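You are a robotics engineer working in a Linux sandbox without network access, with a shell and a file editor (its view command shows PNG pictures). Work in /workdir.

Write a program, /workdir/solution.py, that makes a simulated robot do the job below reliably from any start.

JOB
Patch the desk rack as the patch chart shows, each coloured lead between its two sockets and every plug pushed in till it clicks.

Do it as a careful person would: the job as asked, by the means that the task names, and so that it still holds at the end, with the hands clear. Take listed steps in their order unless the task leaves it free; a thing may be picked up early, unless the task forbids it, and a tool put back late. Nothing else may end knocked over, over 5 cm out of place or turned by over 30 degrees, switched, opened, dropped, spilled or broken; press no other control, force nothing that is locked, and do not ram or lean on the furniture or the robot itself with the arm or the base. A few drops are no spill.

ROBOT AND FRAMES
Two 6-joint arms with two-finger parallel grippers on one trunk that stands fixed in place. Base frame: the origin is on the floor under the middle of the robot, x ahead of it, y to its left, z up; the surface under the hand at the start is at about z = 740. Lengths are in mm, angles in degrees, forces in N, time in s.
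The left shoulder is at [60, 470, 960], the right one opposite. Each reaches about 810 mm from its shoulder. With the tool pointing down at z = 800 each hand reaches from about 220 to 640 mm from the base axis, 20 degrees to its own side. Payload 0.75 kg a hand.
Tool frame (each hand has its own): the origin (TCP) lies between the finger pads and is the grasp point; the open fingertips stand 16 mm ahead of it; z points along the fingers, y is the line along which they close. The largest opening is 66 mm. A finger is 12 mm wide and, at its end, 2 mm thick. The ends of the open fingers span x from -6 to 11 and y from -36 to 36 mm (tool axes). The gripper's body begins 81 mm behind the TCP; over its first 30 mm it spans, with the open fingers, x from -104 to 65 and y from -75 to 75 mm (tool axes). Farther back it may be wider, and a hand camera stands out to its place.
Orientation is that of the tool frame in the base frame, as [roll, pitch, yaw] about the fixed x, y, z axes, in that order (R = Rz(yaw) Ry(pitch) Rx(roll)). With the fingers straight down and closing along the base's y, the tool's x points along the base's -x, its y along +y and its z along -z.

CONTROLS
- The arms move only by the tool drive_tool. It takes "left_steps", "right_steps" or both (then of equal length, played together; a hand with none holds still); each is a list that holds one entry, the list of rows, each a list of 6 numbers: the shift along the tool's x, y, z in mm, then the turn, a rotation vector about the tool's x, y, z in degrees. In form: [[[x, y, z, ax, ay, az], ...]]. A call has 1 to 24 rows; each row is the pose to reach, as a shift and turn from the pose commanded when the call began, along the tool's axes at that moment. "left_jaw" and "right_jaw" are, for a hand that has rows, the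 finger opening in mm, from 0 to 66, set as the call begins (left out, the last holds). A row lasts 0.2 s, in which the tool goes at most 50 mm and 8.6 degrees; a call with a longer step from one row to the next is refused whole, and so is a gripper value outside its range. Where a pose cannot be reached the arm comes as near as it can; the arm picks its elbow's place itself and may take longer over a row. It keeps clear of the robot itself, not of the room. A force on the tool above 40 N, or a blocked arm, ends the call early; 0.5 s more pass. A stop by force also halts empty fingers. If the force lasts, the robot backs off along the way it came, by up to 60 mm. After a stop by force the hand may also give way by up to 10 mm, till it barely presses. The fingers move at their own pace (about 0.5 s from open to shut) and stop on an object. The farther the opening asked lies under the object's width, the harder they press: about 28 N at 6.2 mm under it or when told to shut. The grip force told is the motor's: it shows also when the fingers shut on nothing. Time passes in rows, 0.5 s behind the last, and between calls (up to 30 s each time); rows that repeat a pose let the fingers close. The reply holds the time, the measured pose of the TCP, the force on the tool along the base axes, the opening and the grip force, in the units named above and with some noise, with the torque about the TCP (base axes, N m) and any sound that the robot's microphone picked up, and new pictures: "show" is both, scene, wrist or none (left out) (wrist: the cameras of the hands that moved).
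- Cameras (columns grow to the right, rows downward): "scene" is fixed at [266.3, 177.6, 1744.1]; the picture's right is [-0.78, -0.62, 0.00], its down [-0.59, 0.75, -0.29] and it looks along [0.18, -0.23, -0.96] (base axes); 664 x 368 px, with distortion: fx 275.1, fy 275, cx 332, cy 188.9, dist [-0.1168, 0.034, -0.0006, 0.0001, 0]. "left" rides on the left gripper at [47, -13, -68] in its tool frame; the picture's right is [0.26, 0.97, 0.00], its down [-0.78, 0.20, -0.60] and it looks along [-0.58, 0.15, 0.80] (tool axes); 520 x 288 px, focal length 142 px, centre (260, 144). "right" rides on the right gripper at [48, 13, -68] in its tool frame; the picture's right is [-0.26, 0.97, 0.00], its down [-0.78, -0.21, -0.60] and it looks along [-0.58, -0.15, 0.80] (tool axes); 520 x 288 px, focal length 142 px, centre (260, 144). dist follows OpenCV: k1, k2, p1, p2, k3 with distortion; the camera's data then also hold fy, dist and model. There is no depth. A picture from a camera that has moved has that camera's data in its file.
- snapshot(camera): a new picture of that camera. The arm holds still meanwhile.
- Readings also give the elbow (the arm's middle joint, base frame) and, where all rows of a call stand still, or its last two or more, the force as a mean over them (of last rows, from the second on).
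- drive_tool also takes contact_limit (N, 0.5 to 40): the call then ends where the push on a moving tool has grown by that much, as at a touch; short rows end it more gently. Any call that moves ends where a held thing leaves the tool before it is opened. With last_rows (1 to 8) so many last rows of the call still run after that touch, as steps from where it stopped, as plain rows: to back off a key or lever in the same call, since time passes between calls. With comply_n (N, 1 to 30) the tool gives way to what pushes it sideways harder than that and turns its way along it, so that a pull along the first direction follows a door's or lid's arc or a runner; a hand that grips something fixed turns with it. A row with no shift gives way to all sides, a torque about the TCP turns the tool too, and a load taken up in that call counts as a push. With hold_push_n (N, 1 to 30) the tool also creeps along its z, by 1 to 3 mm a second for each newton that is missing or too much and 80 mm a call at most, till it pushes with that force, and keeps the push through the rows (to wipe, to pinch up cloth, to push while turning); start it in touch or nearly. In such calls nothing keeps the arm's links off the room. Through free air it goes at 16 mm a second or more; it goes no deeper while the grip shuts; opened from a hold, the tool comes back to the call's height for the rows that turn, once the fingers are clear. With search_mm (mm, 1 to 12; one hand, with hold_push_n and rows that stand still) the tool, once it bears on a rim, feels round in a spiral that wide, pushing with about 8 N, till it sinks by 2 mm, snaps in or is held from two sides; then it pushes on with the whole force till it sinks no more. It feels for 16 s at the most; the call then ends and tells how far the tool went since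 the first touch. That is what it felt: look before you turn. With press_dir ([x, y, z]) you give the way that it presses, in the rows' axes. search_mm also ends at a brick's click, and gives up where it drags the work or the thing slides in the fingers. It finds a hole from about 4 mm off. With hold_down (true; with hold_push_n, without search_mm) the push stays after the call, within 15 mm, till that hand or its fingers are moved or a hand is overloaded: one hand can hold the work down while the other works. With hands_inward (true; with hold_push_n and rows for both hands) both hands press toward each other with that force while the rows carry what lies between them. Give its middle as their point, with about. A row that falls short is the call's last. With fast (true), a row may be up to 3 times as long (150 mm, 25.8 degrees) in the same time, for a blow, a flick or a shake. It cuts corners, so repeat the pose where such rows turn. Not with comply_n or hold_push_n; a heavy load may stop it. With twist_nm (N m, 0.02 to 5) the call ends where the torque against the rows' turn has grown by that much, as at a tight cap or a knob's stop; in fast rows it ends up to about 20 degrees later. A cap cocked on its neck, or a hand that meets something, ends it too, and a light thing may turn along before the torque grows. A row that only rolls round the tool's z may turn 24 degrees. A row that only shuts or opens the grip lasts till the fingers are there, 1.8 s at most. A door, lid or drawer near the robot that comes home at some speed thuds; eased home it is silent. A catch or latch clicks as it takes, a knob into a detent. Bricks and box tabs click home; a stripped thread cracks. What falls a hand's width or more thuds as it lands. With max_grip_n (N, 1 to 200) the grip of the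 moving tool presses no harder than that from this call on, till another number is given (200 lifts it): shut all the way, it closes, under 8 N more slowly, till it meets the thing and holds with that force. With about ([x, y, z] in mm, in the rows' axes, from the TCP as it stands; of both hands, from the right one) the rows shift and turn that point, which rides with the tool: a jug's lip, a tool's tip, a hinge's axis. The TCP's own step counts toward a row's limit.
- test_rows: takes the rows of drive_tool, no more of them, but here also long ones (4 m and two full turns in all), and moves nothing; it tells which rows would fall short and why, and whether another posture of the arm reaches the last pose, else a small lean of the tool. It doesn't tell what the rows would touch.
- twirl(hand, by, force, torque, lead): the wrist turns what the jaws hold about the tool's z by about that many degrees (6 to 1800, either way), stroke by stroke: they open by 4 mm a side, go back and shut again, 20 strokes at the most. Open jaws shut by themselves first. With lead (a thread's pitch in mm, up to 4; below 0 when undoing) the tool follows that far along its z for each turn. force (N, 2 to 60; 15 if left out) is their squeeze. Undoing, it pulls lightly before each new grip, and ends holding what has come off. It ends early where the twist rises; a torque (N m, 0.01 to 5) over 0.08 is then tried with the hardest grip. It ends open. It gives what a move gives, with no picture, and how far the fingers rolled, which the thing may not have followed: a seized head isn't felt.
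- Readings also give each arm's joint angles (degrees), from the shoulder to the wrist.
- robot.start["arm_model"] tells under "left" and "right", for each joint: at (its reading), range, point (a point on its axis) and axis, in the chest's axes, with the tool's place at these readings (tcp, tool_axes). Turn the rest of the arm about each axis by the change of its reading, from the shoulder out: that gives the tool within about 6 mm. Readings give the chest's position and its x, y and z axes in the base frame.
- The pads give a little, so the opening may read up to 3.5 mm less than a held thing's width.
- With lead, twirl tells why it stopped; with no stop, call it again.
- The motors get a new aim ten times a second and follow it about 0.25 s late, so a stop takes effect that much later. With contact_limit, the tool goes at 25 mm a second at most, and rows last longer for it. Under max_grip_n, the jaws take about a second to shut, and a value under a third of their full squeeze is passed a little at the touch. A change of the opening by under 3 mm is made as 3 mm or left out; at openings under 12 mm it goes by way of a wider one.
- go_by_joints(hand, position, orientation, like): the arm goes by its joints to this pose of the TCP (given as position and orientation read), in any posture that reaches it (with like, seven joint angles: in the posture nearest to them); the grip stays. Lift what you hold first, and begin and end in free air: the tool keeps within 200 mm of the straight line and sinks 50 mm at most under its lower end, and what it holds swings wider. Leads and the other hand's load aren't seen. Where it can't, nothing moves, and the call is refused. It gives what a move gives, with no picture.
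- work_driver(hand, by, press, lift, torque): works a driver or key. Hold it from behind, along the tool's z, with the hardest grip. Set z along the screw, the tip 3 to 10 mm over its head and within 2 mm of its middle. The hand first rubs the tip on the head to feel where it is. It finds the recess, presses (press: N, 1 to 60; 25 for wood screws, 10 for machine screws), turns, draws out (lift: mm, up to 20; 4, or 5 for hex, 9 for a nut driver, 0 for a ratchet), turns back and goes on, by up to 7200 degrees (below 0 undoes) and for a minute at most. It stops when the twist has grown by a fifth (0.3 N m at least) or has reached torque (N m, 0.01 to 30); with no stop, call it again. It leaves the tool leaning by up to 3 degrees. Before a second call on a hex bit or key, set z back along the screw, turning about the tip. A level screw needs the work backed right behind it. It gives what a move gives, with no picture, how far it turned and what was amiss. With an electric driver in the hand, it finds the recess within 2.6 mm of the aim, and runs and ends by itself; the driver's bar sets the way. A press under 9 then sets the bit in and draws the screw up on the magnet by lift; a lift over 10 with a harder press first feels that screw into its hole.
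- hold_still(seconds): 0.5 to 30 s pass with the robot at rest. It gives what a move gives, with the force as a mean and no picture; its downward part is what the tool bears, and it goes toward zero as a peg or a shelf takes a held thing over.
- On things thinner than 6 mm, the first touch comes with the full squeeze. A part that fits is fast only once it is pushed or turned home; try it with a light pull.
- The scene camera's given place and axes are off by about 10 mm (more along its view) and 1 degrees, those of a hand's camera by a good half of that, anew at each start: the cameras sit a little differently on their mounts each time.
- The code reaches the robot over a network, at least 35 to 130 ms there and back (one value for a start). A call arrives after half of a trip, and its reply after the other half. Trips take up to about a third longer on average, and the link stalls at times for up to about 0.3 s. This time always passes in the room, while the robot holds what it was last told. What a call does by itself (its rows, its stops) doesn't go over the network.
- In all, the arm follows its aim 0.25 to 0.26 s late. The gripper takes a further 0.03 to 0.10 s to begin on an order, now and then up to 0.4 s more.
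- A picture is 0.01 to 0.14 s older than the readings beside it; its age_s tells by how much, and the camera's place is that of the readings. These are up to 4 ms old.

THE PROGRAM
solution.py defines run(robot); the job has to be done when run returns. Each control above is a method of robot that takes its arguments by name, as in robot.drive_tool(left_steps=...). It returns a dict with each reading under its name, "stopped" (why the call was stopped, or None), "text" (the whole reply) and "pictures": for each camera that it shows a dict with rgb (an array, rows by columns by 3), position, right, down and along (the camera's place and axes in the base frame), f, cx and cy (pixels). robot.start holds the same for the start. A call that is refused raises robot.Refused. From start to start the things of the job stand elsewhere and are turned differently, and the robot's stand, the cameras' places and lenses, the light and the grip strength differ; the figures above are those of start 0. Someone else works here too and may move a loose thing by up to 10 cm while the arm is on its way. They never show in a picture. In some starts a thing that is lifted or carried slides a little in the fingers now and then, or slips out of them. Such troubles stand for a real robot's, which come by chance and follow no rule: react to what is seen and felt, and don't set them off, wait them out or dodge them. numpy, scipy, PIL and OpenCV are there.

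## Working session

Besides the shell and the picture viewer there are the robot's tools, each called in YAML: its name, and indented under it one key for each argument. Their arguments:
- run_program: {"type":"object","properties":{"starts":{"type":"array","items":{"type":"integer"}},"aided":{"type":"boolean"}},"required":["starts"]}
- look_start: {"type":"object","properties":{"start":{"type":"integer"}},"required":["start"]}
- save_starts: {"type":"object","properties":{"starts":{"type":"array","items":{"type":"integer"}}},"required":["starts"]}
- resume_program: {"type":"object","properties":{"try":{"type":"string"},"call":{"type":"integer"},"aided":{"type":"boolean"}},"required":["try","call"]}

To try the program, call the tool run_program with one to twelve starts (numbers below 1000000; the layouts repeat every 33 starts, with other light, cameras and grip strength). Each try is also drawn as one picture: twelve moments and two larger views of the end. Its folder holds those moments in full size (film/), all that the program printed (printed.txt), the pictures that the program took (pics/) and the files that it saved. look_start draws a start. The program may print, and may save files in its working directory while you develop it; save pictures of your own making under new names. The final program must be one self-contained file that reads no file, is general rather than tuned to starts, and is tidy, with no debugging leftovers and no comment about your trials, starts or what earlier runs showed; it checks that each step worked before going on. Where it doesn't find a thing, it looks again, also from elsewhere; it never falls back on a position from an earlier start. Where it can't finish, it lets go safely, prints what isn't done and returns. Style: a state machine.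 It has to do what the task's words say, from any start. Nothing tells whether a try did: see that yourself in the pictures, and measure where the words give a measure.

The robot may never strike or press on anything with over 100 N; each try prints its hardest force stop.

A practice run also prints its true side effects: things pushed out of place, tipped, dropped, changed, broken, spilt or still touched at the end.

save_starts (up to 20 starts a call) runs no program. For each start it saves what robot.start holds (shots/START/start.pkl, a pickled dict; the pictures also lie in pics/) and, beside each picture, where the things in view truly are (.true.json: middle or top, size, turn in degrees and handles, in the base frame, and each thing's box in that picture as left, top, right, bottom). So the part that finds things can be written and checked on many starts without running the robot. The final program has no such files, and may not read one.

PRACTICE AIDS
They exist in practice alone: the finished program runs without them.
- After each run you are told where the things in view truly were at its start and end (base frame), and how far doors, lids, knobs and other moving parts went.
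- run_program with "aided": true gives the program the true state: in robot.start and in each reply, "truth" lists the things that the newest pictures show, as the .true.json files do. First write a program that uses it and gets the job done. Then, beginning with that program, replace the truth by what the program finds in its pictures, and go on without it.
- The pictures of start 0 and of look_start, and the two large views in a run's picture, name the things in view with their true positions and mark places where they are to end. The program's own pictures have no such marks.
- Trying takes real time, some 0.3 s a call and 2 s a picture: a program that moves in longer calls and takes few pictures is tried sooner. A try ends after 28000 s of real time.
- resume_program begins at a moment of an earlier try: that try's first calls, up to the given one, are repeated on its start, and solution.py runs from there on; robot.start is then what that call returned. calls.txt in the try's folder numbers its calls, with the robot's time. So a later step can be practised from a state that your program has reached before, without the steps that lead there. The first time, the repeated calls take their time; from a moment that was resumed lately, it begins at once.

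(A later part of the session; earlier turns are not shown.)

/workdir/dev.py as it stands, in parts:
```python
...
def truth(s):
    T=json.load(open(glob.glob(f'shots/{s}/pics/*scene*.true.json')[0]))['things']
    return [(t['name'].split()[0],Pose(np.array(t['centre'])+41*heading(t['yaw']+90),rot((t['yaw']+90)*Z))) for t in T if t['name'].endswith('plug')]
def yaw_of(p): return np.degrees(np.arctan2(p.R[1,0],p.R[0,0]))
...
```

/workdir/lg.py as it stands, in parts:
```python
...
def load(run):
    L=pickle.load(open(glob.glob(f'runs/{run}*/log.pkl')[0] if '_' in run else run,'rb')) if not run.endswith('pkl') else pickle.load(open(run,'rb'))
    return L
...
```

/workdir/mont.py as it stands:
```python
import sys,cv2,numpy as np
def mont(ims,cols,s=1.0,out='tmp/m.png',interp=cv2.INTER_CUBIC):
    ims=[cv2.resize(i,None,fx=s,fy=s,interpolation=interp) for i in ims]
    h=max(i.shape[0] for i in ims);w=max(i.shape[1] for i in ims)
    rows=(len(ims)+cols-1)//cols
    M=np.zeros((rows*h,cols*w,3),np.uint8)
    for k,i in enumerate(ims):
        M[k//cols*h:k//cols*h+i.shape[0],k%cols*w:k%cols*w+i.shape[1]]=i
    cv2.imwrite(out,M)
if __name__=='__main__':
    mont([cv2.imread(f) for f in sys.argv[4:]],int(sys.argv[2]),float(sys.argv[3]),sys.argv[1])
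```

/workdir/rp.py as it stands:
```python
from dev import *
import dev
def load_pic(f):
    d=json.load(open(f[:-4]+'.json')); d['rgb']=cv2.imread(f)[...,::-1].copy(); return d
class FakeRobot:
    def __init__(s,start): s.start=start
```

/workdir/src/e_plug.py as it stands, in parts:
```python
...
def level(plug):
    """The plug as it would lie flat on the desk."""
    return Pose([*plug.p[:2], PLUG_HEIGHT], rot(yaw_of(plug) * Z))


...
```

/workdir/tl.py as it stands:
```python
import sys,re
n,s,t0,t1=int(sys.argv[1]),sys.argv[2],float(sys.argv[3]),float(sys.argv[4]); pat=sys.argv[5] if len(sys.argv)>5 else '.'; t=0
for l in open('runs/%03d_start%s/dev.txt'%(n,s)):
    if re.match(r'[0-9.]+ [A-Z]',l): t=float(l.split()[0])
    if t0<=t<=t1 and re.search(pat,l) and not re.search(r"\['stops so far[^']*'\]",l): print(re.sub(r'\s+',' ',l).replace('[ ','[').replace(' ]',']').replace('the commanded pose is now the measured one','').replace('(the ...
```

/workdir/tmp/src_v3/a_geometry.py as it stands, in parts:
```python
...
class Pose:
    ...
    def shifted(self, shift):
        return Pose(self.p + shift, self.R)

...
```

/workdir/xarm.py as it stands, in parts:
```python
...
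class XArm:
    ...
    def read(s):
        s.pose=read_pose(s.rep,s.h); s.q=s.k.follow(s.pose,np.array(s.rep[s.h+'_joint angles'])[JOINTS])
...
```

View /workdir/runs/011_start9/film.png

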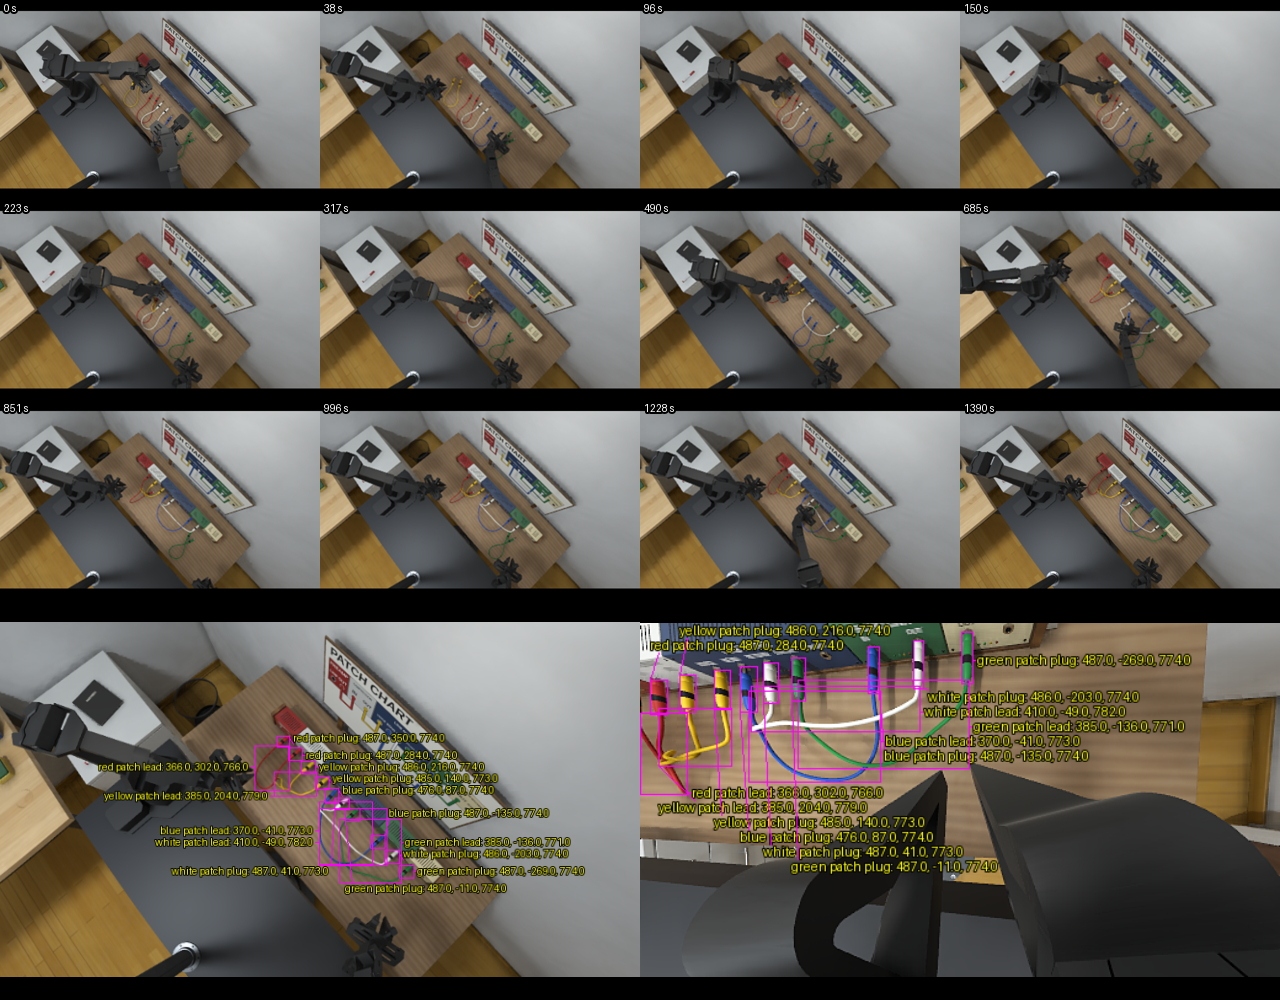

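```bash
cd /workdir && python tl.py 11 9 560 860 | cut -c1-170
```

```text
561.8 SURVEY 
 loose [113, 114] r(-56,127,-23) b(-69,-119,16) b(-75,-68,13) g(-45,-234,16) g(-67,-297,-18) 
566.0 APPROACH left red->1 cost 4.79 behind 72 direct True at [-56.41 126.99] yaw -23 
 see 115 (0, 0.0) red like 0.65 71 tip [-52.24 130.65 5.62] ax [-17.28 0.83] inhand [51.91 -7.39 89.56] [-5.51 22.69] w 65.8 
572.5 GRASP left red->1 cost 10.74 behind 42 direct True at [-52.24 130.65] yaw -17 
 see 116 (0, 0.0) red like 0.82 76 tip [-53.08 130.88 6.55] ax [-17.45 -1.34] inhand [33.95 2.69 42.3] [0.29 25.34] w 24.0 
 see 117 (0, 0.0) red like 0.86 72 tip [-51.26 131.14 7.19] ax [-20.07 -0.18] inhand [37.07 0.32 30.97] [2.45 24.88] w 23.8 
 FAIL the fingers don't get down round it 
580.8 WITHDRAW 
585.3 SURVEY 
 loose [118, 119] r(-50,133,-19) b(-74,-69,12) b(-69,-120,15) g(-66,-299,-19) g(-45,-233,17) 
589.5 APPROACH right blue->9 cost 0.48 behind 42 direct True at [-68.72 -120.35] yaw 15 
 see 120 (9, 0.17) blue like 0.96 81 tip [-69.07 -120.35 5.74] ax [15.47 -1.19] inhand [12.56 0.78 79.05] [0.19 30.93] w 65.8 
596.1 GRASP right blue->9 cost 0.90 behind 57 direct True at [-69.07 -120.35] yaw 15 
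 see 121 (0, 0.0) blue like 0.96 77 tip [-69.42 -120.94 6.38] ax [15.24 -1.22] inhand [44.15 -0.63 52.13] [0.22 31.22] w 24.5 
 see 122 (0, 0.0) blue like 0.96 81 tip [-69.26 -121.17 6.41] ax [15.33 -1.37] inhand [53.3 1.86 41.11] [-0.04 31.34] w 24.5 
604.5 LIFT 
 way_up [0 0 0] bite 6.9 
 see 123 (0, 0.0) blue like 0.94 69 tip [-73.68 -121. 46.23] ax [15.37 -1.08] inhand [53.54 -0.39 41.05] [0.01 29.98] w 12.7 
607.7 CARRY 
610.9 ENTER 
 see 124 (26, 0.44) blue like 0.96 61 tip [-22.39 -175.71 34.45] ax [0.18 0.53] inhand [53.57 -0.44 41.02] [-0.38 29.84] w 12.7 
 see 125 (34, 0.47) blue like 0.96 63 tip [-14.48 -178.33 33.56] ax [-0.35 -0.06] inhand [53.55 -0.36 41.05] [-0.23 29.9] w 12.7 
 see 126 (35, 0.46) blue like 0.96 62 tip [-7.3 -174.89 34.1] ax [-0.15 0.04] inhand [53.55 -0.25 41.05] [-0.12 29.98] w 12.7 
 settle 0.90 [0.39 0.82 0.36] q [50.88 35.41 100.31 -46.59 32.42 -91.2] 
622.9 PUSH tip [6.21 -0.21 -0.65] F [-3.6 -3.4 -0.3] roll 0 
 press 5 [7.61 -0.12 -0.77] F [-8.4 -4.2 2.3] 12.5 False 
 press 9 [10.94 -0.38 -0.68] F [-9.3 -2.1 1.8] 12.5 False 
 press 13 [15.56 -0.79 -0.31] F [-14.2 -4.7 1.6] 12.7 False 
 press 16 [20.56 -0.93 -0.27] F [-15. -2.8 0.7] 12.7 False 
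 ! 628.9 ['heard: snap'] 
 press 18.5 [25.02 -0.63 -0.45] F [-21.1 -5.2 3.1] 12.7 True 
628.9 RELEASE 
 see 127 (36, 0.3) blue like 0.96 73 tip [21.15 -176.25 33.79] ax [0.07 -1.96] inhand [56.99 -1.07 65.46] [-0.57 31.72] w 23.8 
 see 127 (36, 0.3) blue like 0.95 73 tip [20.82 -176.24 33.77] ax [0.19 -3.02] inhand [56.7 -1.07 65.31] [-0.69 32.79] w 23.8 
633.8 WITHDRAW 
637.5 SURVEY 
 loose [128, 129] r(-51,131,-21) b(-64,-39,36) g(-45,-234,16) g(-67,-298,-18) 
642.0 APPROACH right blue->5 cost 1.16 behind 49 direct True at [-63.6 -39.3] yaw 36 
 see 130 (17, 0.38) blue like 0.96 80 tip [-63.67 -40.71 4.83] ax [35.6 -1.67] inhand [16.71 -1.38 83.55] [-0.02 31.38] w 65.8 
651.7 GRASP right blue->5 cost 1.28 behind 49 direct True at [-63.67 -40.71] yaw 36 
 see 131 (0, 0.0) blue like 0.96 83 tip [-63.94 -40.64 5.27] ax [35.87 -1.42] inhand [37.09 0.14 51.1] [-0.17 31.43] w 24.0 
 see 132 (0, 0.0) blue like 0.96 79 tip [-63.92 -40.86 5.27] ax [35.77 -1.36] inhand [44.18 0.34 36.95] [0.07 31.47] w 24.0 
661.5 LIFT 
 way_up [0 0 0] bite 5.8 
 see 133 (7, 0.25) blue like 0.96 67 tip [-66.44 -40.71 48.54] ax [36.22 -0.61] inhand [44.58 -0.45 36.29] [-0.29 30.04] w 12.5 
664.8 CARRY 
668.7 ENTER 
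 see 134 (38, 0.32) blue like 0.97 66 tip [-17.08 47.13 22.36] ax [5.72 -10.91] inhand [37.94 -1.53 45.6] [-0.95 42.82] w 12.2 
668.7 BACK_OUT tip [-13.93 -2.87 -11.49] F [-4.6 -14.3 2.2] roll 26 
 FAIL it doesn't go in 
674.0 LAY_DOWN 
680.6 WITHDRAW 
685.2 SURVEY 
 loose [135, 136] r(-51,132,-20) b(-67,-27,40) g(-45,-234,16) g(-67,-297,-17) 
691.2 APPROACH right blue->5 cost 2.46 behind 49 direct True at [-67.06 -26.66] yaw 40 
 see 137 (15, 0.38) blue like 0.96 82 tip [-65.84 -31.26 4.64] ax [38.71 -1.43] inhand [16.47 4.96 83.47] [1.67 31.31] w 66.0 
700.5 GRASP right blue->5 cost 1.17 behind 49 direct True at [-65.84 -31.26] yaw 39 
 see 138 (6, 0.47) blue like 0.96 83 tip [-66.56 -30.66 5.02] ax [39.17 -1.55] inhand [33.72 0.29 53.16] [-0.28 31.87] w 23.8 
 see 139 (0, 0.0) blue like 0.96 78 tip [-66.69 -30.39 5.61] ax [39.31 -1.41] inhand [44.77 -1.32 36.97] [-0.21 31.63] w 23.8 
710.8 LIFT 
 way_up [0 0 0] bite 6.3 
 see 140 (13, 0.52) blue like 0.97 71 tip [-66.59 -33.14 48.43] ax [38.65 -0.81] inhand [45.13 -0.05 36.58] [0.34 30.51] w 12.5 
714.0 CARRY 
718.3 ENTER 
 see 141 (39, 0.33) blue like 0.96 65 tip [-16.15 40.96 31.49] ax [0.04 -0.14] inhand [44.92 -0.51 36.82] [0.17 31.04] w 12.5 
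 see 142 (38, 0.35) blue like 0.96 69 tip [-9.84 45.58 29.43] ax [2.29 -2.52] inhand [43.71 -1.15 38.51] [-0.74 34.35] w 12.5 
 see 143 (38, 0.35) blue like 0.91 56 tip [-4.52 47.81 22.75] ax [3.3 -8.38] inhand [38.58 -0.88 45.22] [-0.48 43.47] w 12.2 
723.2 BACK_OUT tip [-1.37 -2.19 -11.1] F [-3.2 -15.2 1.4] roll 26 
 FAIL it doesn't go in 
729.0 LAY_DOWN 
735.4 WITHDRAW 
740.2 SURVEY 
 loose [144, 145] r(-51,134,-18) b(-71,-12,43) g(-45,-233,17) g(-67,-297,-17) 
746.5 APPROACH right blue->5 cost 3.36 behind 57 direct True at [-71.12 -11.91] yaw 43 
 see 146 (16, 0.51) blue like 0.96 83 tip [-70.08 -16.79 4.76] ax [42.23 -1.75] inhand [20.96 8.17 87.4] [1.14 31.88] w 66.0 
755.9 GRASP right blue->5 cost 1.29 behind 49 direct True at [-70.08 -16.79] yaw 42 
 see 147 (6, 0.53) blue like 0.96 82 tip [-71.21 -16.04 5.03] ax [42.42 -1.69] inhand [32.7 -0.62 53.28] [-0.26 31.75] w 23.8 
 see 148 (0, 0.0) blue like 0.95 80 tip [-70.97 -15.73 5.56] ax [42.44 -1.34] inhand [44.02 1.04 38.37] [-0.03 31.53] w 23.8 
765.4 LIFT 
 way_up [0 0 0] bite 4.6 
 see 149 (15, 0.58) blue like 0.92 69 tip [-74.75 -16.5 49.93] ax [43.56 0.46] inhand [44.43 -1.12 37.19] [-1.07 28.99] w 12.5 
768.2 CARRY 
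772.6 ENTER 
 see 150 (38, 0.35) blue like 0.95 67 tip [-15.98 46.47 25.08] ax [3.58 -8.67] inhand [39.9 -1.28 44.12] [-0.61 38.9] w 12.2 
 see 151 (35, 0.3) blue like 0.91 66 tip [-9.37 42.09 32.47] ax [-1.08 0.42] inhand [39.85 -1.13 44.42] [-0.38 38.4] w 12.2 
 see 152 (36, 0.33) blue like 0.90 63 tip [-4.78 46.14 30.65] ax [0.1 -0.28] inhand [39.79 -1.3 44.51] [-0.58 38.47] w 12.2 
 settle 1.02 [0.35 -0.84 -0.58] q [62.37 58.5 60.09 -50.04 31.2 -71.08] 
787.0 PUSH tip [6.71 -1.13 0.21] F [-3.6 -11.9 2.3] roll 26 
 press 5 [8.49 -1.34 0.18] F [-12.9 -20.3 5.] 12.5 False 
 press 9 [11.09 -1.68 0.56] F [-17.1 -18.9 4.7] 12.5 False 
 press 13 [15.35 -1.64 0.8] F [-20.4 -21.2 5.] 12.5 False 
 ! 791.6 ['stops so far: 1, the hardest at 40 N', 'stopped in row 3 (right hand): the force on the tool passed its limit at 40 N ; '] 
 INTERRUPTED stopped in row 3 (right hand): the force on the tool passed its limit at 40 N ;  
 FAIL push ended early: stopped in row 3 (right hand): the force on the tool passed its limit at 40 N ;  
791.6 RECOVER 
791.6 RELEASE 
 see 153 (36, 0.32) blue like 0.71 54 tip [11.61 50.34 35.75] ax [4.16 1.92] inhand [41.67 -1.95 72.8] [-6.21 38.74] w 24.5 
 see 153 (36, 0.32) blue like 0.78 55 tip [11.44 50.32 35.98] ax [4.52 1.72] inhand [41.68 -2.03 72.52] [-6.43 39.08] w 24.5 
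796.6 WITHDRAW 
800.6 SURVEY 
800.6 INSPECT 
 see 154 (25, 0.16) blue like 0.81 73 tip [11.35 50.67 32.57] ax [5.19 -1.52] inhand [19.08 -8.46 87.44] [-5.52 30.6] w 65.5 
 see 154 (25, 0.16) blue like 0.94 71 tip [11.2 50.63 31.71] ax [5.12 -2.79] inhand [18.53 -8.56 88.1] [-5.65 31.87] w 65.5 
 FAIL it isn't home 
809.0 REGRIP 
 see 155 (26, 0.19) blue like 0.74 70 tip [11.5 51.61 33.43] ax [5.73 -0.95] inhand [66.63 -0.29 116.44] [-0.33 29.31] w 24.0 
 see 155 (26, 0.19) blue like 0.89 69 tip [11.12 51.72 33.75] ax [5.82 -1.46] inhand [66.46 -0.44 115.99] [-0.42 29.82] w 24.0 
 see 156 (24, 0.28) blue like 0.60 74 tip [10.82 50.93 33.58] ax [5.62 -2.08] inhand [64.25 2.62 68.63] [0.06 31.37] w 24.0 
 see 156 (24, 0.28) blue like 0.89 74 tip [10.6 50.99 33.61] ax [5.64 -2.59] inhand [64.07 2.54 68.51] [0.05 31.88] w 24.0 
 see 157 (22, 0.31) blue like 0.62 72 tip [10.83 50.77 33.56] ax [5.64 -2.09] inhand [66.77 -0.3 47.4] [-0.26 29.95] w 24.0 
 see 157 (22, 0.31) blue like 0.90 69 tip [10.94 51.71 38.] ax [6.47 1.73] inhand [69.01 -1.24 43.58] [-1.12 26.14] w 24.0 
823.0 PUSH tip [14.02 0.37 -0.29] F [-2.7 3.5 0.8] roll 0 
 press 5 [14.84 -5.07 -5.33] F [-2.8 -9.8 3.2] 12.5 False 
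 press 9 [14.92 -5.26 -5.3] F [-7.6 -10. 3.5] 12.5 False 
 press 13 [14.93 -5.9 -5.18] F [-13.8 -5.5 1.3] 12.5 False 
 press 16 [15.03 -5.8 -5.08] F [-15.2 -7.7 2.2] 12.5 False 
 press 18.5 [15.13 -6.08 -4.96] F [-16.8 -9.6 1.1] 12.5 False 
 press 21 [15.53 -6.27 -4.94] F [-19.7 -5.3 0.9] 12.5 False 
 press 23.5 [16.57 -5.28 -4.55] F [-19.9 -6.7 2.3] 12.5 False 
 press 26 [17.37 -5.3 -4.52] F [-22.9 -8.1 2.5] 12.5 False 
 press 28 [17.56 -5.07 -4.21] F [-28.6 -0.7 2.6] 12.5 False 
 press 30 [17.56 -5.16 -4.1] F [-29.8 -2.5 1.9] 12.5 False 
 press 32 [17.56 -5.41 -4.09] F [-30.1 -3.8 1.3] 12.5 False 
836.0 RELEASE 
 see 158 (25, 0.36) blue like 0.59 63 tip [10.3 50.32 33.25] ax [5.28 -2.99] inhand [72.21 -0.45 59.77] [-4.08 32.11] w 24.5 
 see 158 (25, 0.36) blue like 0.90 66 tip [9.85 50.39 33.36] ax [5.19 -3.79] inhand [71.87 -0.52 59.45] [-3.99 32.92] w 24.5 
841.2 WITHDRAW 
845.5 SURVEY 
845.5 INSPECT 
 see 159 (26, 0.17) blue like 0.57 83 tip [9.28 50.36 31.21] ax [6.25 -4.77] inhand [18.85 -10.41 88.17] [-6.73 33.41] w 66.0 
 see 159 (26, 0.17) blue like 0.93 83 tip [9.07 50.52 31.13] ax [6.22 -5.99] inhand [18.64 -10.59 88.11] [-6.9 34.63] w 66.0 
 FAIL it isn't home 
847.5 REGRIP 
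 see 160 (21, 0.16) blue like 0.58 76 tip [10.49 51.04 32.35] ax [6.98 -2.37] inhand [66.45 -0.19 117.23] [-0.58 27.51] w 24.2 
 see 160 (21, 0.16) blue like 0.93 76 tip [10. 51.13 32.86] ax [7.05 -3.11] inhand [66.23 -0.34 116.56] [-0.64 28.25] w 24.2 
 see 161 (22, 0.25) blue like 0.54 71 tip [9.2 50.72 33.21] ax [6.39 -4.14] inhand [64.87 -0.07 67.33] [0.46 31.53] w 24.2 
 see 161 (22, 0.25) blue like 0.90 77 tip [9.07 50.82 33.19] ax [6.48 -4.44] inhand [64.76 -0.18 67.3] [0.37 31.83] w 24.2 
 see 162 (21, 0.3) blue like 0.50 80 tip [9.13 50.74 32.91] ax [6.6 -4.67] inhand [67.4 0.26 49.26] [-0.47 30.45] w 24.2 
 see 162 (21, 0.3) blue like 0.92 80 tip [9.04 50.8 32.92] ax [6.65 -4.89] inhand [67.33 0.2 49.21] [-0.51 30.67] w 24.2 
```

```bash
cd /workdir && python lg.py 11 9 "133,134,141,143,150,152" 2 1.4
```

```text
(no output)
```

View /workdir/tmp/m.png

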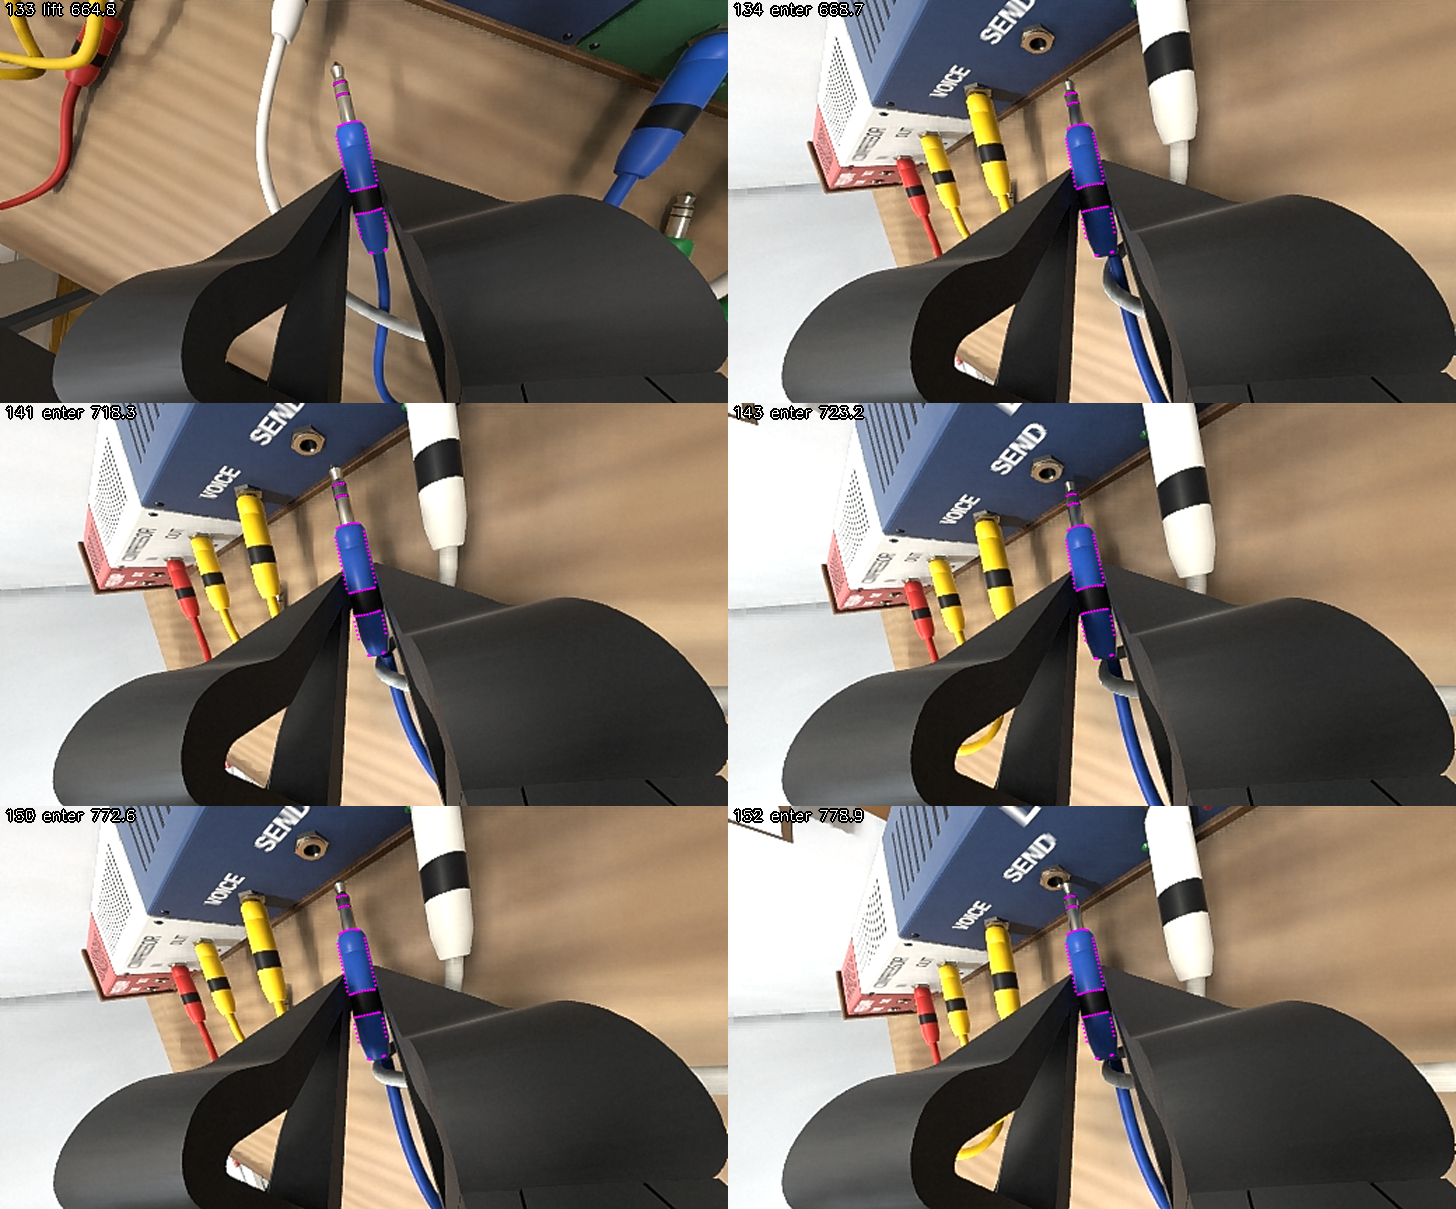

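```bash
cd /workdir && cat > od.py <<'E'
import sys,glob,re
for d in sorted(glob.glob('runs/%03d_*'%int(sys.argv[1])),key=lambda d:int(d.split('start')[1])):
    T=open(d+'/dev.txt').read().split('\n'); out=[]; first=None; cur=''
    for l in T:
        if 'loose' in l and first is None: first=l.split(']',1)[1]
        m=re.search(r'GRASP (\w+) (\w+)->(\d+)',l)
        if m: cur=m[1][0].upper()+m[2][0]+m[3]
        if 'heard: snap' in l: out.append(cur)
        if 'FAIL' in l and ('force' in l or 'blocked' in l or "go in" in l) and (not out or out[-1]!='!'+cur): out.append('!'+cur)
    P=sorted(re.findall(r'(\w)\((-?\d+),(-?\d+),(-?\d+)\)',first),key=lambda p:-int(p[2]))
    print(d.split('_')[1],' '.join(p[0]+p[2] for p in P)); print('      ',' '.join(out))
E
python od.py 11; ls shots/0 shots/0/pics; python - <<'E'
import json,pickle,glob
ORG=pickle.load(open('/workdir/tmp/ORG.pkl','rb'))
print(type(ORG), ORG[0])
print(json.load(open(glob.glob('/workdir/shots/0/pics/*scene*.true.json')[0]))) 
E
```

```text
start0 y254 y206 r149 r100 w-17 w-62 b-144 b-196 g-273 g-322
       Lr2 Lr1 Rb9 Rb5 Rg11 Rg7 Rw6 Rw10 Ly3 Ly4 Ly3
start1 y283 y232 r166 r117 w78 w28 b-71 b-122 g-250 g-297
       Lr2 Lw6 Ly4 Ly3 Lr1 Rb9 Rb5 Rg11 Rg7
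start7 y288 y238 r136 r83 w-2 w-53 b-157 b-209 g-293 g-345
       Lw6 Rw10 Ly3 Lr2 Ly4 Lr1 Rg7 Rb9 !Rg11
start9 y322 y278 r141 r96 w42 w-17 b-68 b-120 g-233 g-297
       Ly3 Ly4 Lw6 Rw10 Lr2 Rb9 !Rb5 Rg11 Lr1 Rg7
start11 y332 y285 r114 r64 w-1 w-55 b-83 b-108 g-220 g-272
       Rg11 Lw6 Rw10 Rg7 Ly3 Ly4 Lr2 Lr1 Rb9 !Rb5
start17 y293 y243 r113 r63 w31 w-20 b-161 b-208 g-268 g-316
       Ly3 Lr2 Lr1 Rb9 Rw6 Rb5 Rw10 Rg11 Rg7 Ly4
start19 y264 y219 r153 r108 w11 w-45 b-131 b-192 g-213 g-264
       Lr2 Lr1 Rb9 Lw6 Rg11 Rw10 Rb5 !Ly3 Ly4 !Rg7 Rg11
start32 y279 y232 r161 r122 w-1 w-42 b-128 b-176 g-247 g-300
       Lr2 Ly3 Ly4 Lr1 Lw6 Rw10 Rb9 !Rb5 !Lb5 Rg11 Rg7 !Rb5
shots/0:
pics
start.pkl

shots/0/pics:
000_left.json
000_left.png
000_left.true.json
000_right.json
000_right.png
000_right.true.json
000_scene.json
000_scene.png
000_scene.true.json
<class 'dict'> [555. -60. 740.]
{'time_s': 0.0, 'things': [{'name': 'red patch lead', 'centre': [356.0, 104.0, 744.0], 'corners': [[314.0, 154.0, 743.0], [296.0, 80.0, 743.0], [430.0, 59.0, 747.0], [442.0, 110.0, 747.0]], 'top_z': 747.0, 'box': [300, 227, 337, 255]}, {'name': 'red patch plug', 'centre': [482.0, 100.0, 747.0], 'size': [14.0, 14.0, 82.0], 'yaw': -104.0, 'tilt': 90, 'foot_top_z': [740.0, 754.0], 'box': [288, 210, 302, 229]}, {'name': 'red patch plug', 'centre': [469.0, 49.0, 747.0], 'size': [14.0, 14.0, 82.0], 'yaw': -104.0, 'tilt': 90, 'foot_top_z': [740.0, 754.0], 'box': [299, 203, 310, 217]}, {'name': 'yellow patch lead', 'centre': [345.0, 232.0, 744.0], 'corners': [[312.0, 287.0, 743.0], [282.0, 217.0, 743.0], [411.0, 176.0, 747.0], [431.0, 224.0, 747.0]], 'top_z': 747.0, 'box': [282, 247, 311, 293]}, {'name': 'yellow patch plug', 'centre': [469.0, 208.0, 747.0], 'size': [14.0, 14.0, 82.0], 'yaw': -113.0, 'tilt': 90,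 'foot_top_z': [740.0, 754.0], 'box': [272, 234, 283, 255]}, {'name': 'yellow patch plug', 'centre': [449.0, 160.0, 747.0], 'size': [14.0, 14.0, 82.0], 'yaw': -113.0, 'tilt': 90, 'foot_top_z': [740.0, 754.0], 'box': [285, 227, 297, 248]}, {'name': 'blue patch lead', 'centre': [362.0, -219.0, 744.0], 'corners': [[313.0, -177.0, 743.0], [308.0, -252.0, 743.0], [443.0, -251.0, 747.0], [447.0, -199.0, 747.0]], 'top_z': 747.0, 'box': [351, 156, 389, 191]}, {'name': 'blue patch plug', 'centre': [488.0, -202.0, 747.0], 'size': [14.0, 14.0, 82.0], 'yaw': -94.0, 'tilt': 90, 'foot_top_z': [740.0, 754.0], 'box': [336, 152, 352, 166]}, {'name': 'blue patch plug', 'centre': [484.0, -254.0, 747.0], 'size': [14.0, 14.0, 82.0], 'yaw': -94.0, 'tilt': 90, 'foot_top_z': [740.0, 754.0], 'box': [345, 143, 361, 157]}, {'name': 'white patch lead', 'centre': [343.0, -17.0, 744.0], 'corners': [[317.0, 42.0, 743.0], [279.0, -23.0, 743.0], [401.0, -81.0, 747.0], [428.0, -36.0, 747.0]], 'top_z': 747.0, 'box': [342, 196, 360, 237]}, {'name': 'white patch plug', 'centre': [463.0, -57.0, 747.0], 'size': [14.0, 14.0, 82.0], 'yaw': -120.0, 'tilt': 90, 'foot_top_z': [740.0, 754.0], 'box': [321, 180, 327, 192]}, {'name': 'white patch plug', 'centre': [437.0, -102.0, 747.0], 'size': [14.0, 14.0, 82.0], 'yaw': -120.0, 'tilt': 90, 'foot_top_z': [740.0, 754.0], 'box': [334, 175, 340, 187]}, {'name': 'green patch lead', 'centre': [356.0, -354.0, 744.0], 'corners': [[440.0, -330.0, 747.0], [305.0, -315.0, 743.0], [303.0, -391.0, 743.0], [438.0, -382.0, 747.0]], 'top_z': 747.0, 'box': [374, 134, 409, 166]}, {'name': 'green patch plug', 'centre': [481.0, -331.0, 747.0], 'size': [14.0, 14.0, 82.0], 'yaw': -91.0, 'tilt': 90, 'foot_top_z': [740.0, 754.0], 'box': [357, 130, 371, 141]}, {'name': 'green patch plug', 'centre':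 [479.0, -383.0, 747.0], 'size': [14.0, 14.0, 82.0], 'yaw': -91.0, 'tilt': 90, 'foot_top_z': [740.0, 754.0]}]}
```

```bash
cd /workdir && cat fe2.py; cat rp.py; ls tmp | head -80
```

```text
from rp import *
st=pickle.load(open('shots/0/start.pkl','rb')); ORG=pickle.load(open('tmp/ORG.pkl','rb'))
A=[Arm(FakeRobot(st),h) for h in HANDS]
chart={1: "red", 2: "red", 3: "yellow", 4: "yellow", 5: "blue", 9: "blue", 6: "white", 10: "white",7: "green", 11: "green"}
for o in ([505,-110],[555,90],[555,-110],[505,90]):
  for a in A:
    a.errors=Errors(a.kinematics,[*o,740],15)
    print(o,a.hand,[round(a.posture(Pose([x,a.side*y-o[1],z],tool_axes(a.side*yaw,lean)))[0],1) for x,y,z,yaw,lean in RACK_VIEWS+CHART_VIEWS+DESK_VIEWS+((-200,330,230,0,30),)])
for s in (0,1,10):
    o=ORG[s]
    for a in A: a.errors=Errors(a.kinematics,o,15)
    loose=[(c,level(p.shifted(-o))) for c,p in truth(s)]; seated=set()
    while loose:
        t=time.time()
        moves={(k,so):best_move(A,[],c,p,so,seated) for k,(c,p) in enumerate(loose) for so in chart if chart[so]==c and so not in seated}
        m=first_move(loose,moves,chart,seated); print(f'{m.colour[0]}({m.plug.p[1]:.0f})->{m.socket}{m.arm.hand[0]} {time.time()-t:.1f}s',end='; ')
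        seated.add(m.socket); loose=[e for e in loose if e[1] is not m.plug]
    print()
t=time.time(); print(free_spot(A,[],m,as_held(m.grip.inv()),seated).p,time.time()-t)
from dev import *
import dev
def load_pic(f):
    d=json.load(open(f[:-4]+'.json')); d['rgb']=cv2.imread(f)[...,::-1].copy(); return d
class FakeRobot:
    def __init__(s,start): s.start=start
ER.pkl
O.pkl
ORG.pkl
V.pkl
V2.pkl
V3.pkl
V4.pkl
V5.pkl
V6.pkl
a.png
b.png
m.png
m2.png
org.pkl
org2.pkl
r8.pkl
src_v1
src_v2
src_v3
```

```bash
cd /workdir && cat dev.py | head -40; python - <<'E'
from rp import *
ORG=pickle.load(open('tmp/ORG.pkl','rb'))
for s in range(33):
    o=ORG[s]; P=sorted([(c,level(p.shifted(-o))) for c,p in truth(s)],key=lambda e:-e[1](-45*X)[1])
    print('%2d'%s,'%d %4d'%tuple(o[:2]),' '.join('%s%4.0f,%4.0f,%3.0f|'%(c[0],p.p[0],p(-45*X)[1],yaw_of(p)) for c,p in P))
E
```

```text
import glob,pickle,time,json,sys
for _f in sorted(glob.glob('/workdir/src/*.py')): exec(compile(open(_f).read(),_f,'exec'))
from mont import mont
np.set_printoptions(suppress=True,precision=2,linewidth=170)
def bgr(pic,s=1):
    return cv2.resize(np.clip(pic.rgb[...,::-1],0,255).astype(np.uint8),None,fx=s,fy=s,interpolation=cv2.INTER_CUBIC)
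def dots(im,uv,s,col=(255,0,255),r=1):
    for u in np.asarray(uv).reshape(-1,2):
        if np.abs(u).max()<5000: cv2.circle(im,tuple(np.rint(((u+.5)*s-.5)*16).astype(int)),int(r*16),col,-1,cv2.LINE_AA,4)
def rectify(pic,cam,o,a,b,w,h,img=None):
    i,j=np.meshgrid(np.arange(w),np.arange(h))
    uv=pic.project(cam,np.array(o,float)+i[...,None]*np.array(a,float)+j[...,None]*np.array(b,float))
    return cv2.remap(pic.rgb if img is None else img,uv.astype(np.float32),None,cv2.INTER_CUBIC),pic.free(uv)
def read_pose(rep,h): return Pose(rep[h+'_position'],Rotation.from_euler('xyz',rep[h+'_orientation'],degrees=True).as_matrix())
COLS=('yellow','red','white','blue','green')
def truth(s):
    T=json.load(open(glob.glob(f'shots/{s}/pics/*scene*.true.json')[0]))['things']
    return [(t['name'].split()[0],Pose(np.array(t['centre'])+41*heading(t['yaw']+90),rot((t['yaw']+90)*Z))) for t in T if t['name'].endswith('plug')]
def yaw_of(p): return np.degrees(np.arctan2(p.R[1,0],p.R[0,0]))
def scatter(x,y,c=None,title='',w=250,h=250):
    im=np.full((h,w,3),255,np.uint8); x=np.array(x);y=np.array(y); x0,x1,y0,y1=x.min(),x.max(),y.min(),y.max()
    f=lambda a,b:(int(10+(a-x0)/(x1-x0+1e-9)*(w-20)),int(h-10-(b-y0)/(y1-y0+1e-9)*(h-45)))
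    cv2.line(im,f(0,y0),f(0,y1),(200,200,200));cv2.line(im,f(x0,0),f(x1,0),(200,200,200))
    for k in range(len(x)): cv2.circle(im,f(x[k],y[k]),2,{'r':(0,0,255),'g':(0,160,0),'b':(255,0,0)}[c[k] if c is not None else 'b'],-1)
    cv2.putText(im,title,(2,11),0,.4,0);cv2.putText(im,f'x {x0:.2f}..{x1:.2f} y {y0:.2f}..{y1:.2f}',(2,25),0,.4,0);cv2.rectangle(im,(0,0),(w-1,h-1),0);return im
 0 555  -60 y -48, 270,-23| y -68, 222,-23| r -33, 161,-14| r -46, 110,-14| w -56,   5,-30| w -82, -40,-30| b -26,-142, -4| b -30,-194, -4| g -33,-271, -1| g -35,-323, -1|
 1 555   40 y -57, 279,  4| y -53, 229,  3| r -95, 172, -8| r -98, 125, -9| w -33,  75,  5| w -29,  23,  5| b -56, -82, 13| b -44,-133, 14| g -66,-269, 25| g -44,-316, 25|
 2 555  -60 y-103, 326,  9| y -94, 272,  6| r -49, 179,-24| r -69, 131,-23| w -50, -47, 21| w -26, -92, 21| b -36,-161,-12| b -45,-204, -9| g -25,-264,  3| g -22,-315,  3|
 3 505 -110 y -42, 302, 38| y  -8, 263, 37| r  19, 199, -8| r   3, 149, -6| w   5,  80,-12| w  -6,  29,-11| b  -0, -97,-20| b -18,-146,-20| g -56,-248,  5| g -51,-300,  6|
 4 555  -10 y -65, 304, 14| y -56, 266, 19| r -76, 180, -2| r -73, 124, -4| w -72,  74,  6| w -66,  22,  7| b -68, -99,-21| b -86,-147,-21| g-125,-245, -4| g-129,-296, -4|
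 5 505  -10 y   8, 281, 10| y  17, 230, 11| r  -8, 191,-13| r -23, 134,-16| w  -4,  82,  4| w  -2,  31,  3| b -43,-108, 31| b -17,-152, 31| g -67,-233,  3| g -64,-285,  3|
 6 555  -10 y-117, 312, 29| y -89, 268, 31| r-109, 132,-30| r-132,  95,-28| w -77,  26,-10| w -86, -25,-10| b -96,-119, -6| b-102,-170, -6| g -22,-235, -7| g -28,-286, -6|
 7 555   40 y-110, 301,-19| y-127, 252,-19| r -96, 143, -8| r-103,  91, -8| w -69,   2, -2| w -71, -50, -2| b -59,-155, -5| b -64,-207, -5| g -22,-286, -9| g -31,-337, -9|
 8 555   40 y-103, 296, 15| y -93, 247, 14| r -55, 173, -4| r -56, 122, -4| w -51,  65, 15| w -48,  14, 17| b -30, -78, -8| b -35,-126, -6| g -71,-208, -9| g -79,-259, -9|
 9 505   40 y -80, 299, 31| y -54, 254, 31| r -66, 126, 19| r -43,  81, 19| w -52,  39,  4| w -46, -20,  2| b -73, -79, 12| b -67,-132, 15| g-123,-244,-163| g-144,-287,162|
10 555  -10 y-105, 306,-12| y-116, 255,-12| r -61, 125,-10| r -75,  63,-16| w -37,  -2,-24| w -56, -49,-23| b-106,-109, -2| b-107,-161, -2| g -55,-219,-28| g -79,-265,-27|
11 555  -10 y -30, 348,-22| y -49, 299,-22| r -61, 124,-10| r -70,  72,-10| w -56,   6,-10| w -65, -45,-10| b-233,-125, 89| b -92,-144, 60| g -43,-219, -4| g -55,-271, -2|
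12 505  -60 y -52, 393, -8| y -59, 342, -8| r -39, 255,-18| r -55, 205,-18| w -38, 116, -1| w -40,  64, -1| b -49, -13,  3| b -46, -65,  3| g -42,-152, -4| g -46,-204, -4|
13 555  -10 y -63, 337,-10| y -72, 286,-10| r -92, 169, -4| r -96, 118, -4| w -37,  70,  8| w -29,  18,  8| b -82,-103, -1| b -85,-157, -1| g -79,-243,-20| g -96,-291,-20|
14 555  -10 y -64, 335,-19| y -81, 286,-19| r -56, 164,-17| r -71, 114,-17| w -56,  33, -3| w -58, -19, -3| b -67, -75, -8| b -75,-120, -8| g -65,-224, 10| g -56,-275, 10|
15 505 -110 y -52, 318, 22| y -32, 270, 22| r -87, 121, 11| r -75,  72, 11| w -74,  -3,-14| w -87, -54,-15| b -44,-163,  0| b -44,-215,  0| g -34,-288,-10| g -43,-340,-10|
16 555  -10 y -77, 312, 37| y -41, 258, 32| r -64, 185,-19| r -78, 141,-16| w-136,  52, 29| w -82,   2, 24| b -61,-100,-27| b-111,-141,-29| g -42,-305, 15| g -29,-355, 16|
17 505  -60 y -95, 291,  5| y -90, 239,  5| r -47, 125,-15| r -60,  75,-15| w-125,  -5, 54| w -46, -51, 40| b -49,-139,-29| b-100,-184,-33| g -28,-260, -9| g -36,-311, -9|
18 555  -10 y -52, 287, 29| y -27, 241, 29| r-106, 153,-26| r-134, 107,-27| w -29,  77,-15| w -42,  27,-14| b -53, -78,  5| b -49,-130,  5| g -86,-273, 23| g -66,-320, 23|
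19 555   40 y-125, 281,-23| y-147, 234,-22| r -32, 175,-31| r -59, 131,-31| w -73,  -6, 25| w -33, -60, 22| b-140,-142,-162| b-162,-184,162| g -90,-212,  0| g -90,-264,  0|
20 555  -10 y -87, 325, 26| y -64, 278, 26| r-199, 158,-157| r-178, 112,165| w -49,   5,-18| w -73, -50,-22| b -63,-109,-34| b -87,-156,-32| g -64,-238, 16| g -50,-288, 16|
21 505   90 y -31, 281, -8| y -38, 230, -8| r -52, 140,-22| r -71,  92,-22| w -32,   6, 11| w -23, -45, 11| b -75,-107, 25| b -72,-137, 30| g -90,-214,  8| g -72,-266,  5|
22 555  -10 y-120, 283,-30| y-145, 238,-30| r -67, 159,-14| r -79, 108,-13| w -69, -18, -3| w -71, -70, -3| b -91,-121,  7| b -83,-171,  7| g -98,-268,-29| g-123,-314,-29|
23 555  -60 y -55, 338,  0| y -55, 286,  0| r -72, 191, -7| r -78, 139, -7| w -93,  35, 21| w -74, -14, 21| b -53,-124,  4| b -49,-176,  4| g -23,-301,  0| g -23,-353,  0|
24 555  -10 y-145, 351,  7| y-138, 300,  7| r -28, 258,-11| r -38, 207,-11| w -56, 131,  4| w -53,  79,  4| b -52, -36,  2| b -50, -88,  3| g -90,-224, 27| g -66,-270, 27|
25 555   40 y -77, 303, 26| y -56, 257, 27| r -52, 172,-25| r -81, 132,-24| w -76,  54,  0| w -76,   2,  0| b -48,-157, 16| b -33,-213, 15| g -30,-275,-36| g -59,-317,-35|
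26 555  -10 y -82, 313, 13| y -70, 262, 13| r -70, 127,  3| r -65,  83,  6| w -23,  39, -2| w -25, -13, -2| b -67,-106,  1| b -71,-156,  0| g -54,-225,-29| g -79,-270,-29|
27 555  -10 y -89, 331, 18| y -73, 282, 18| r -75, 133, 16| r -60,  83, 17| w -82,  30, 10| w -69, -19, 11| b -90, -92, -8| b -94,-141, -8| g -33,-285,-16| g -47,-335,-16|
28 555  -10 y -49, 276,-26| y -72, 230,-26| r -79, 163,-18| r -95, 114,-18| w -63,  43, -8| w -70,  -8, -8| b -97,-123, 11| b -97,-181,  6| g -87,-252,-11| g -83,-301,-11|
29 555  -10 y -50, 315, 14| y -37, 265, 15| r -81, 122,  9| r -73,  71, 10| w -28,  21,-22| w -47, -27,-22| b -87,-117,  1| b -86,-169,  1| g -66,-254, 22| g -46,-303, 23|
30 505  -10 y -88, 262, -2| y -90, 210, -2| r -88, 139, 33| r -62,  95, 34| w -23,  42,  4| w -20,  -9,  4| b -67, -90, 10| b -58,-141, 11| g -53,-257, 19| g -36,-306, 19|
31 555  -10 y -25, 292, -7| y -31, 240, -7| r -81, 163,-10| r -90, 112,-10| w -62,  -5,  6| w -52, -47,  9| b -71,-112,-32| b-101,-155,-31| g -73,-240, 21| g -54,-288, 22|
32 555   40 y -99, 266, 14| y -89, 218, 17| r -47, 178,-21| r -72, 138,-20| w -28,  23,-35| w -58, -19,-35| b -89,-146, 25| b -64,-194, 23| g -49,-251,  4| g -46,-303,  4|
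```

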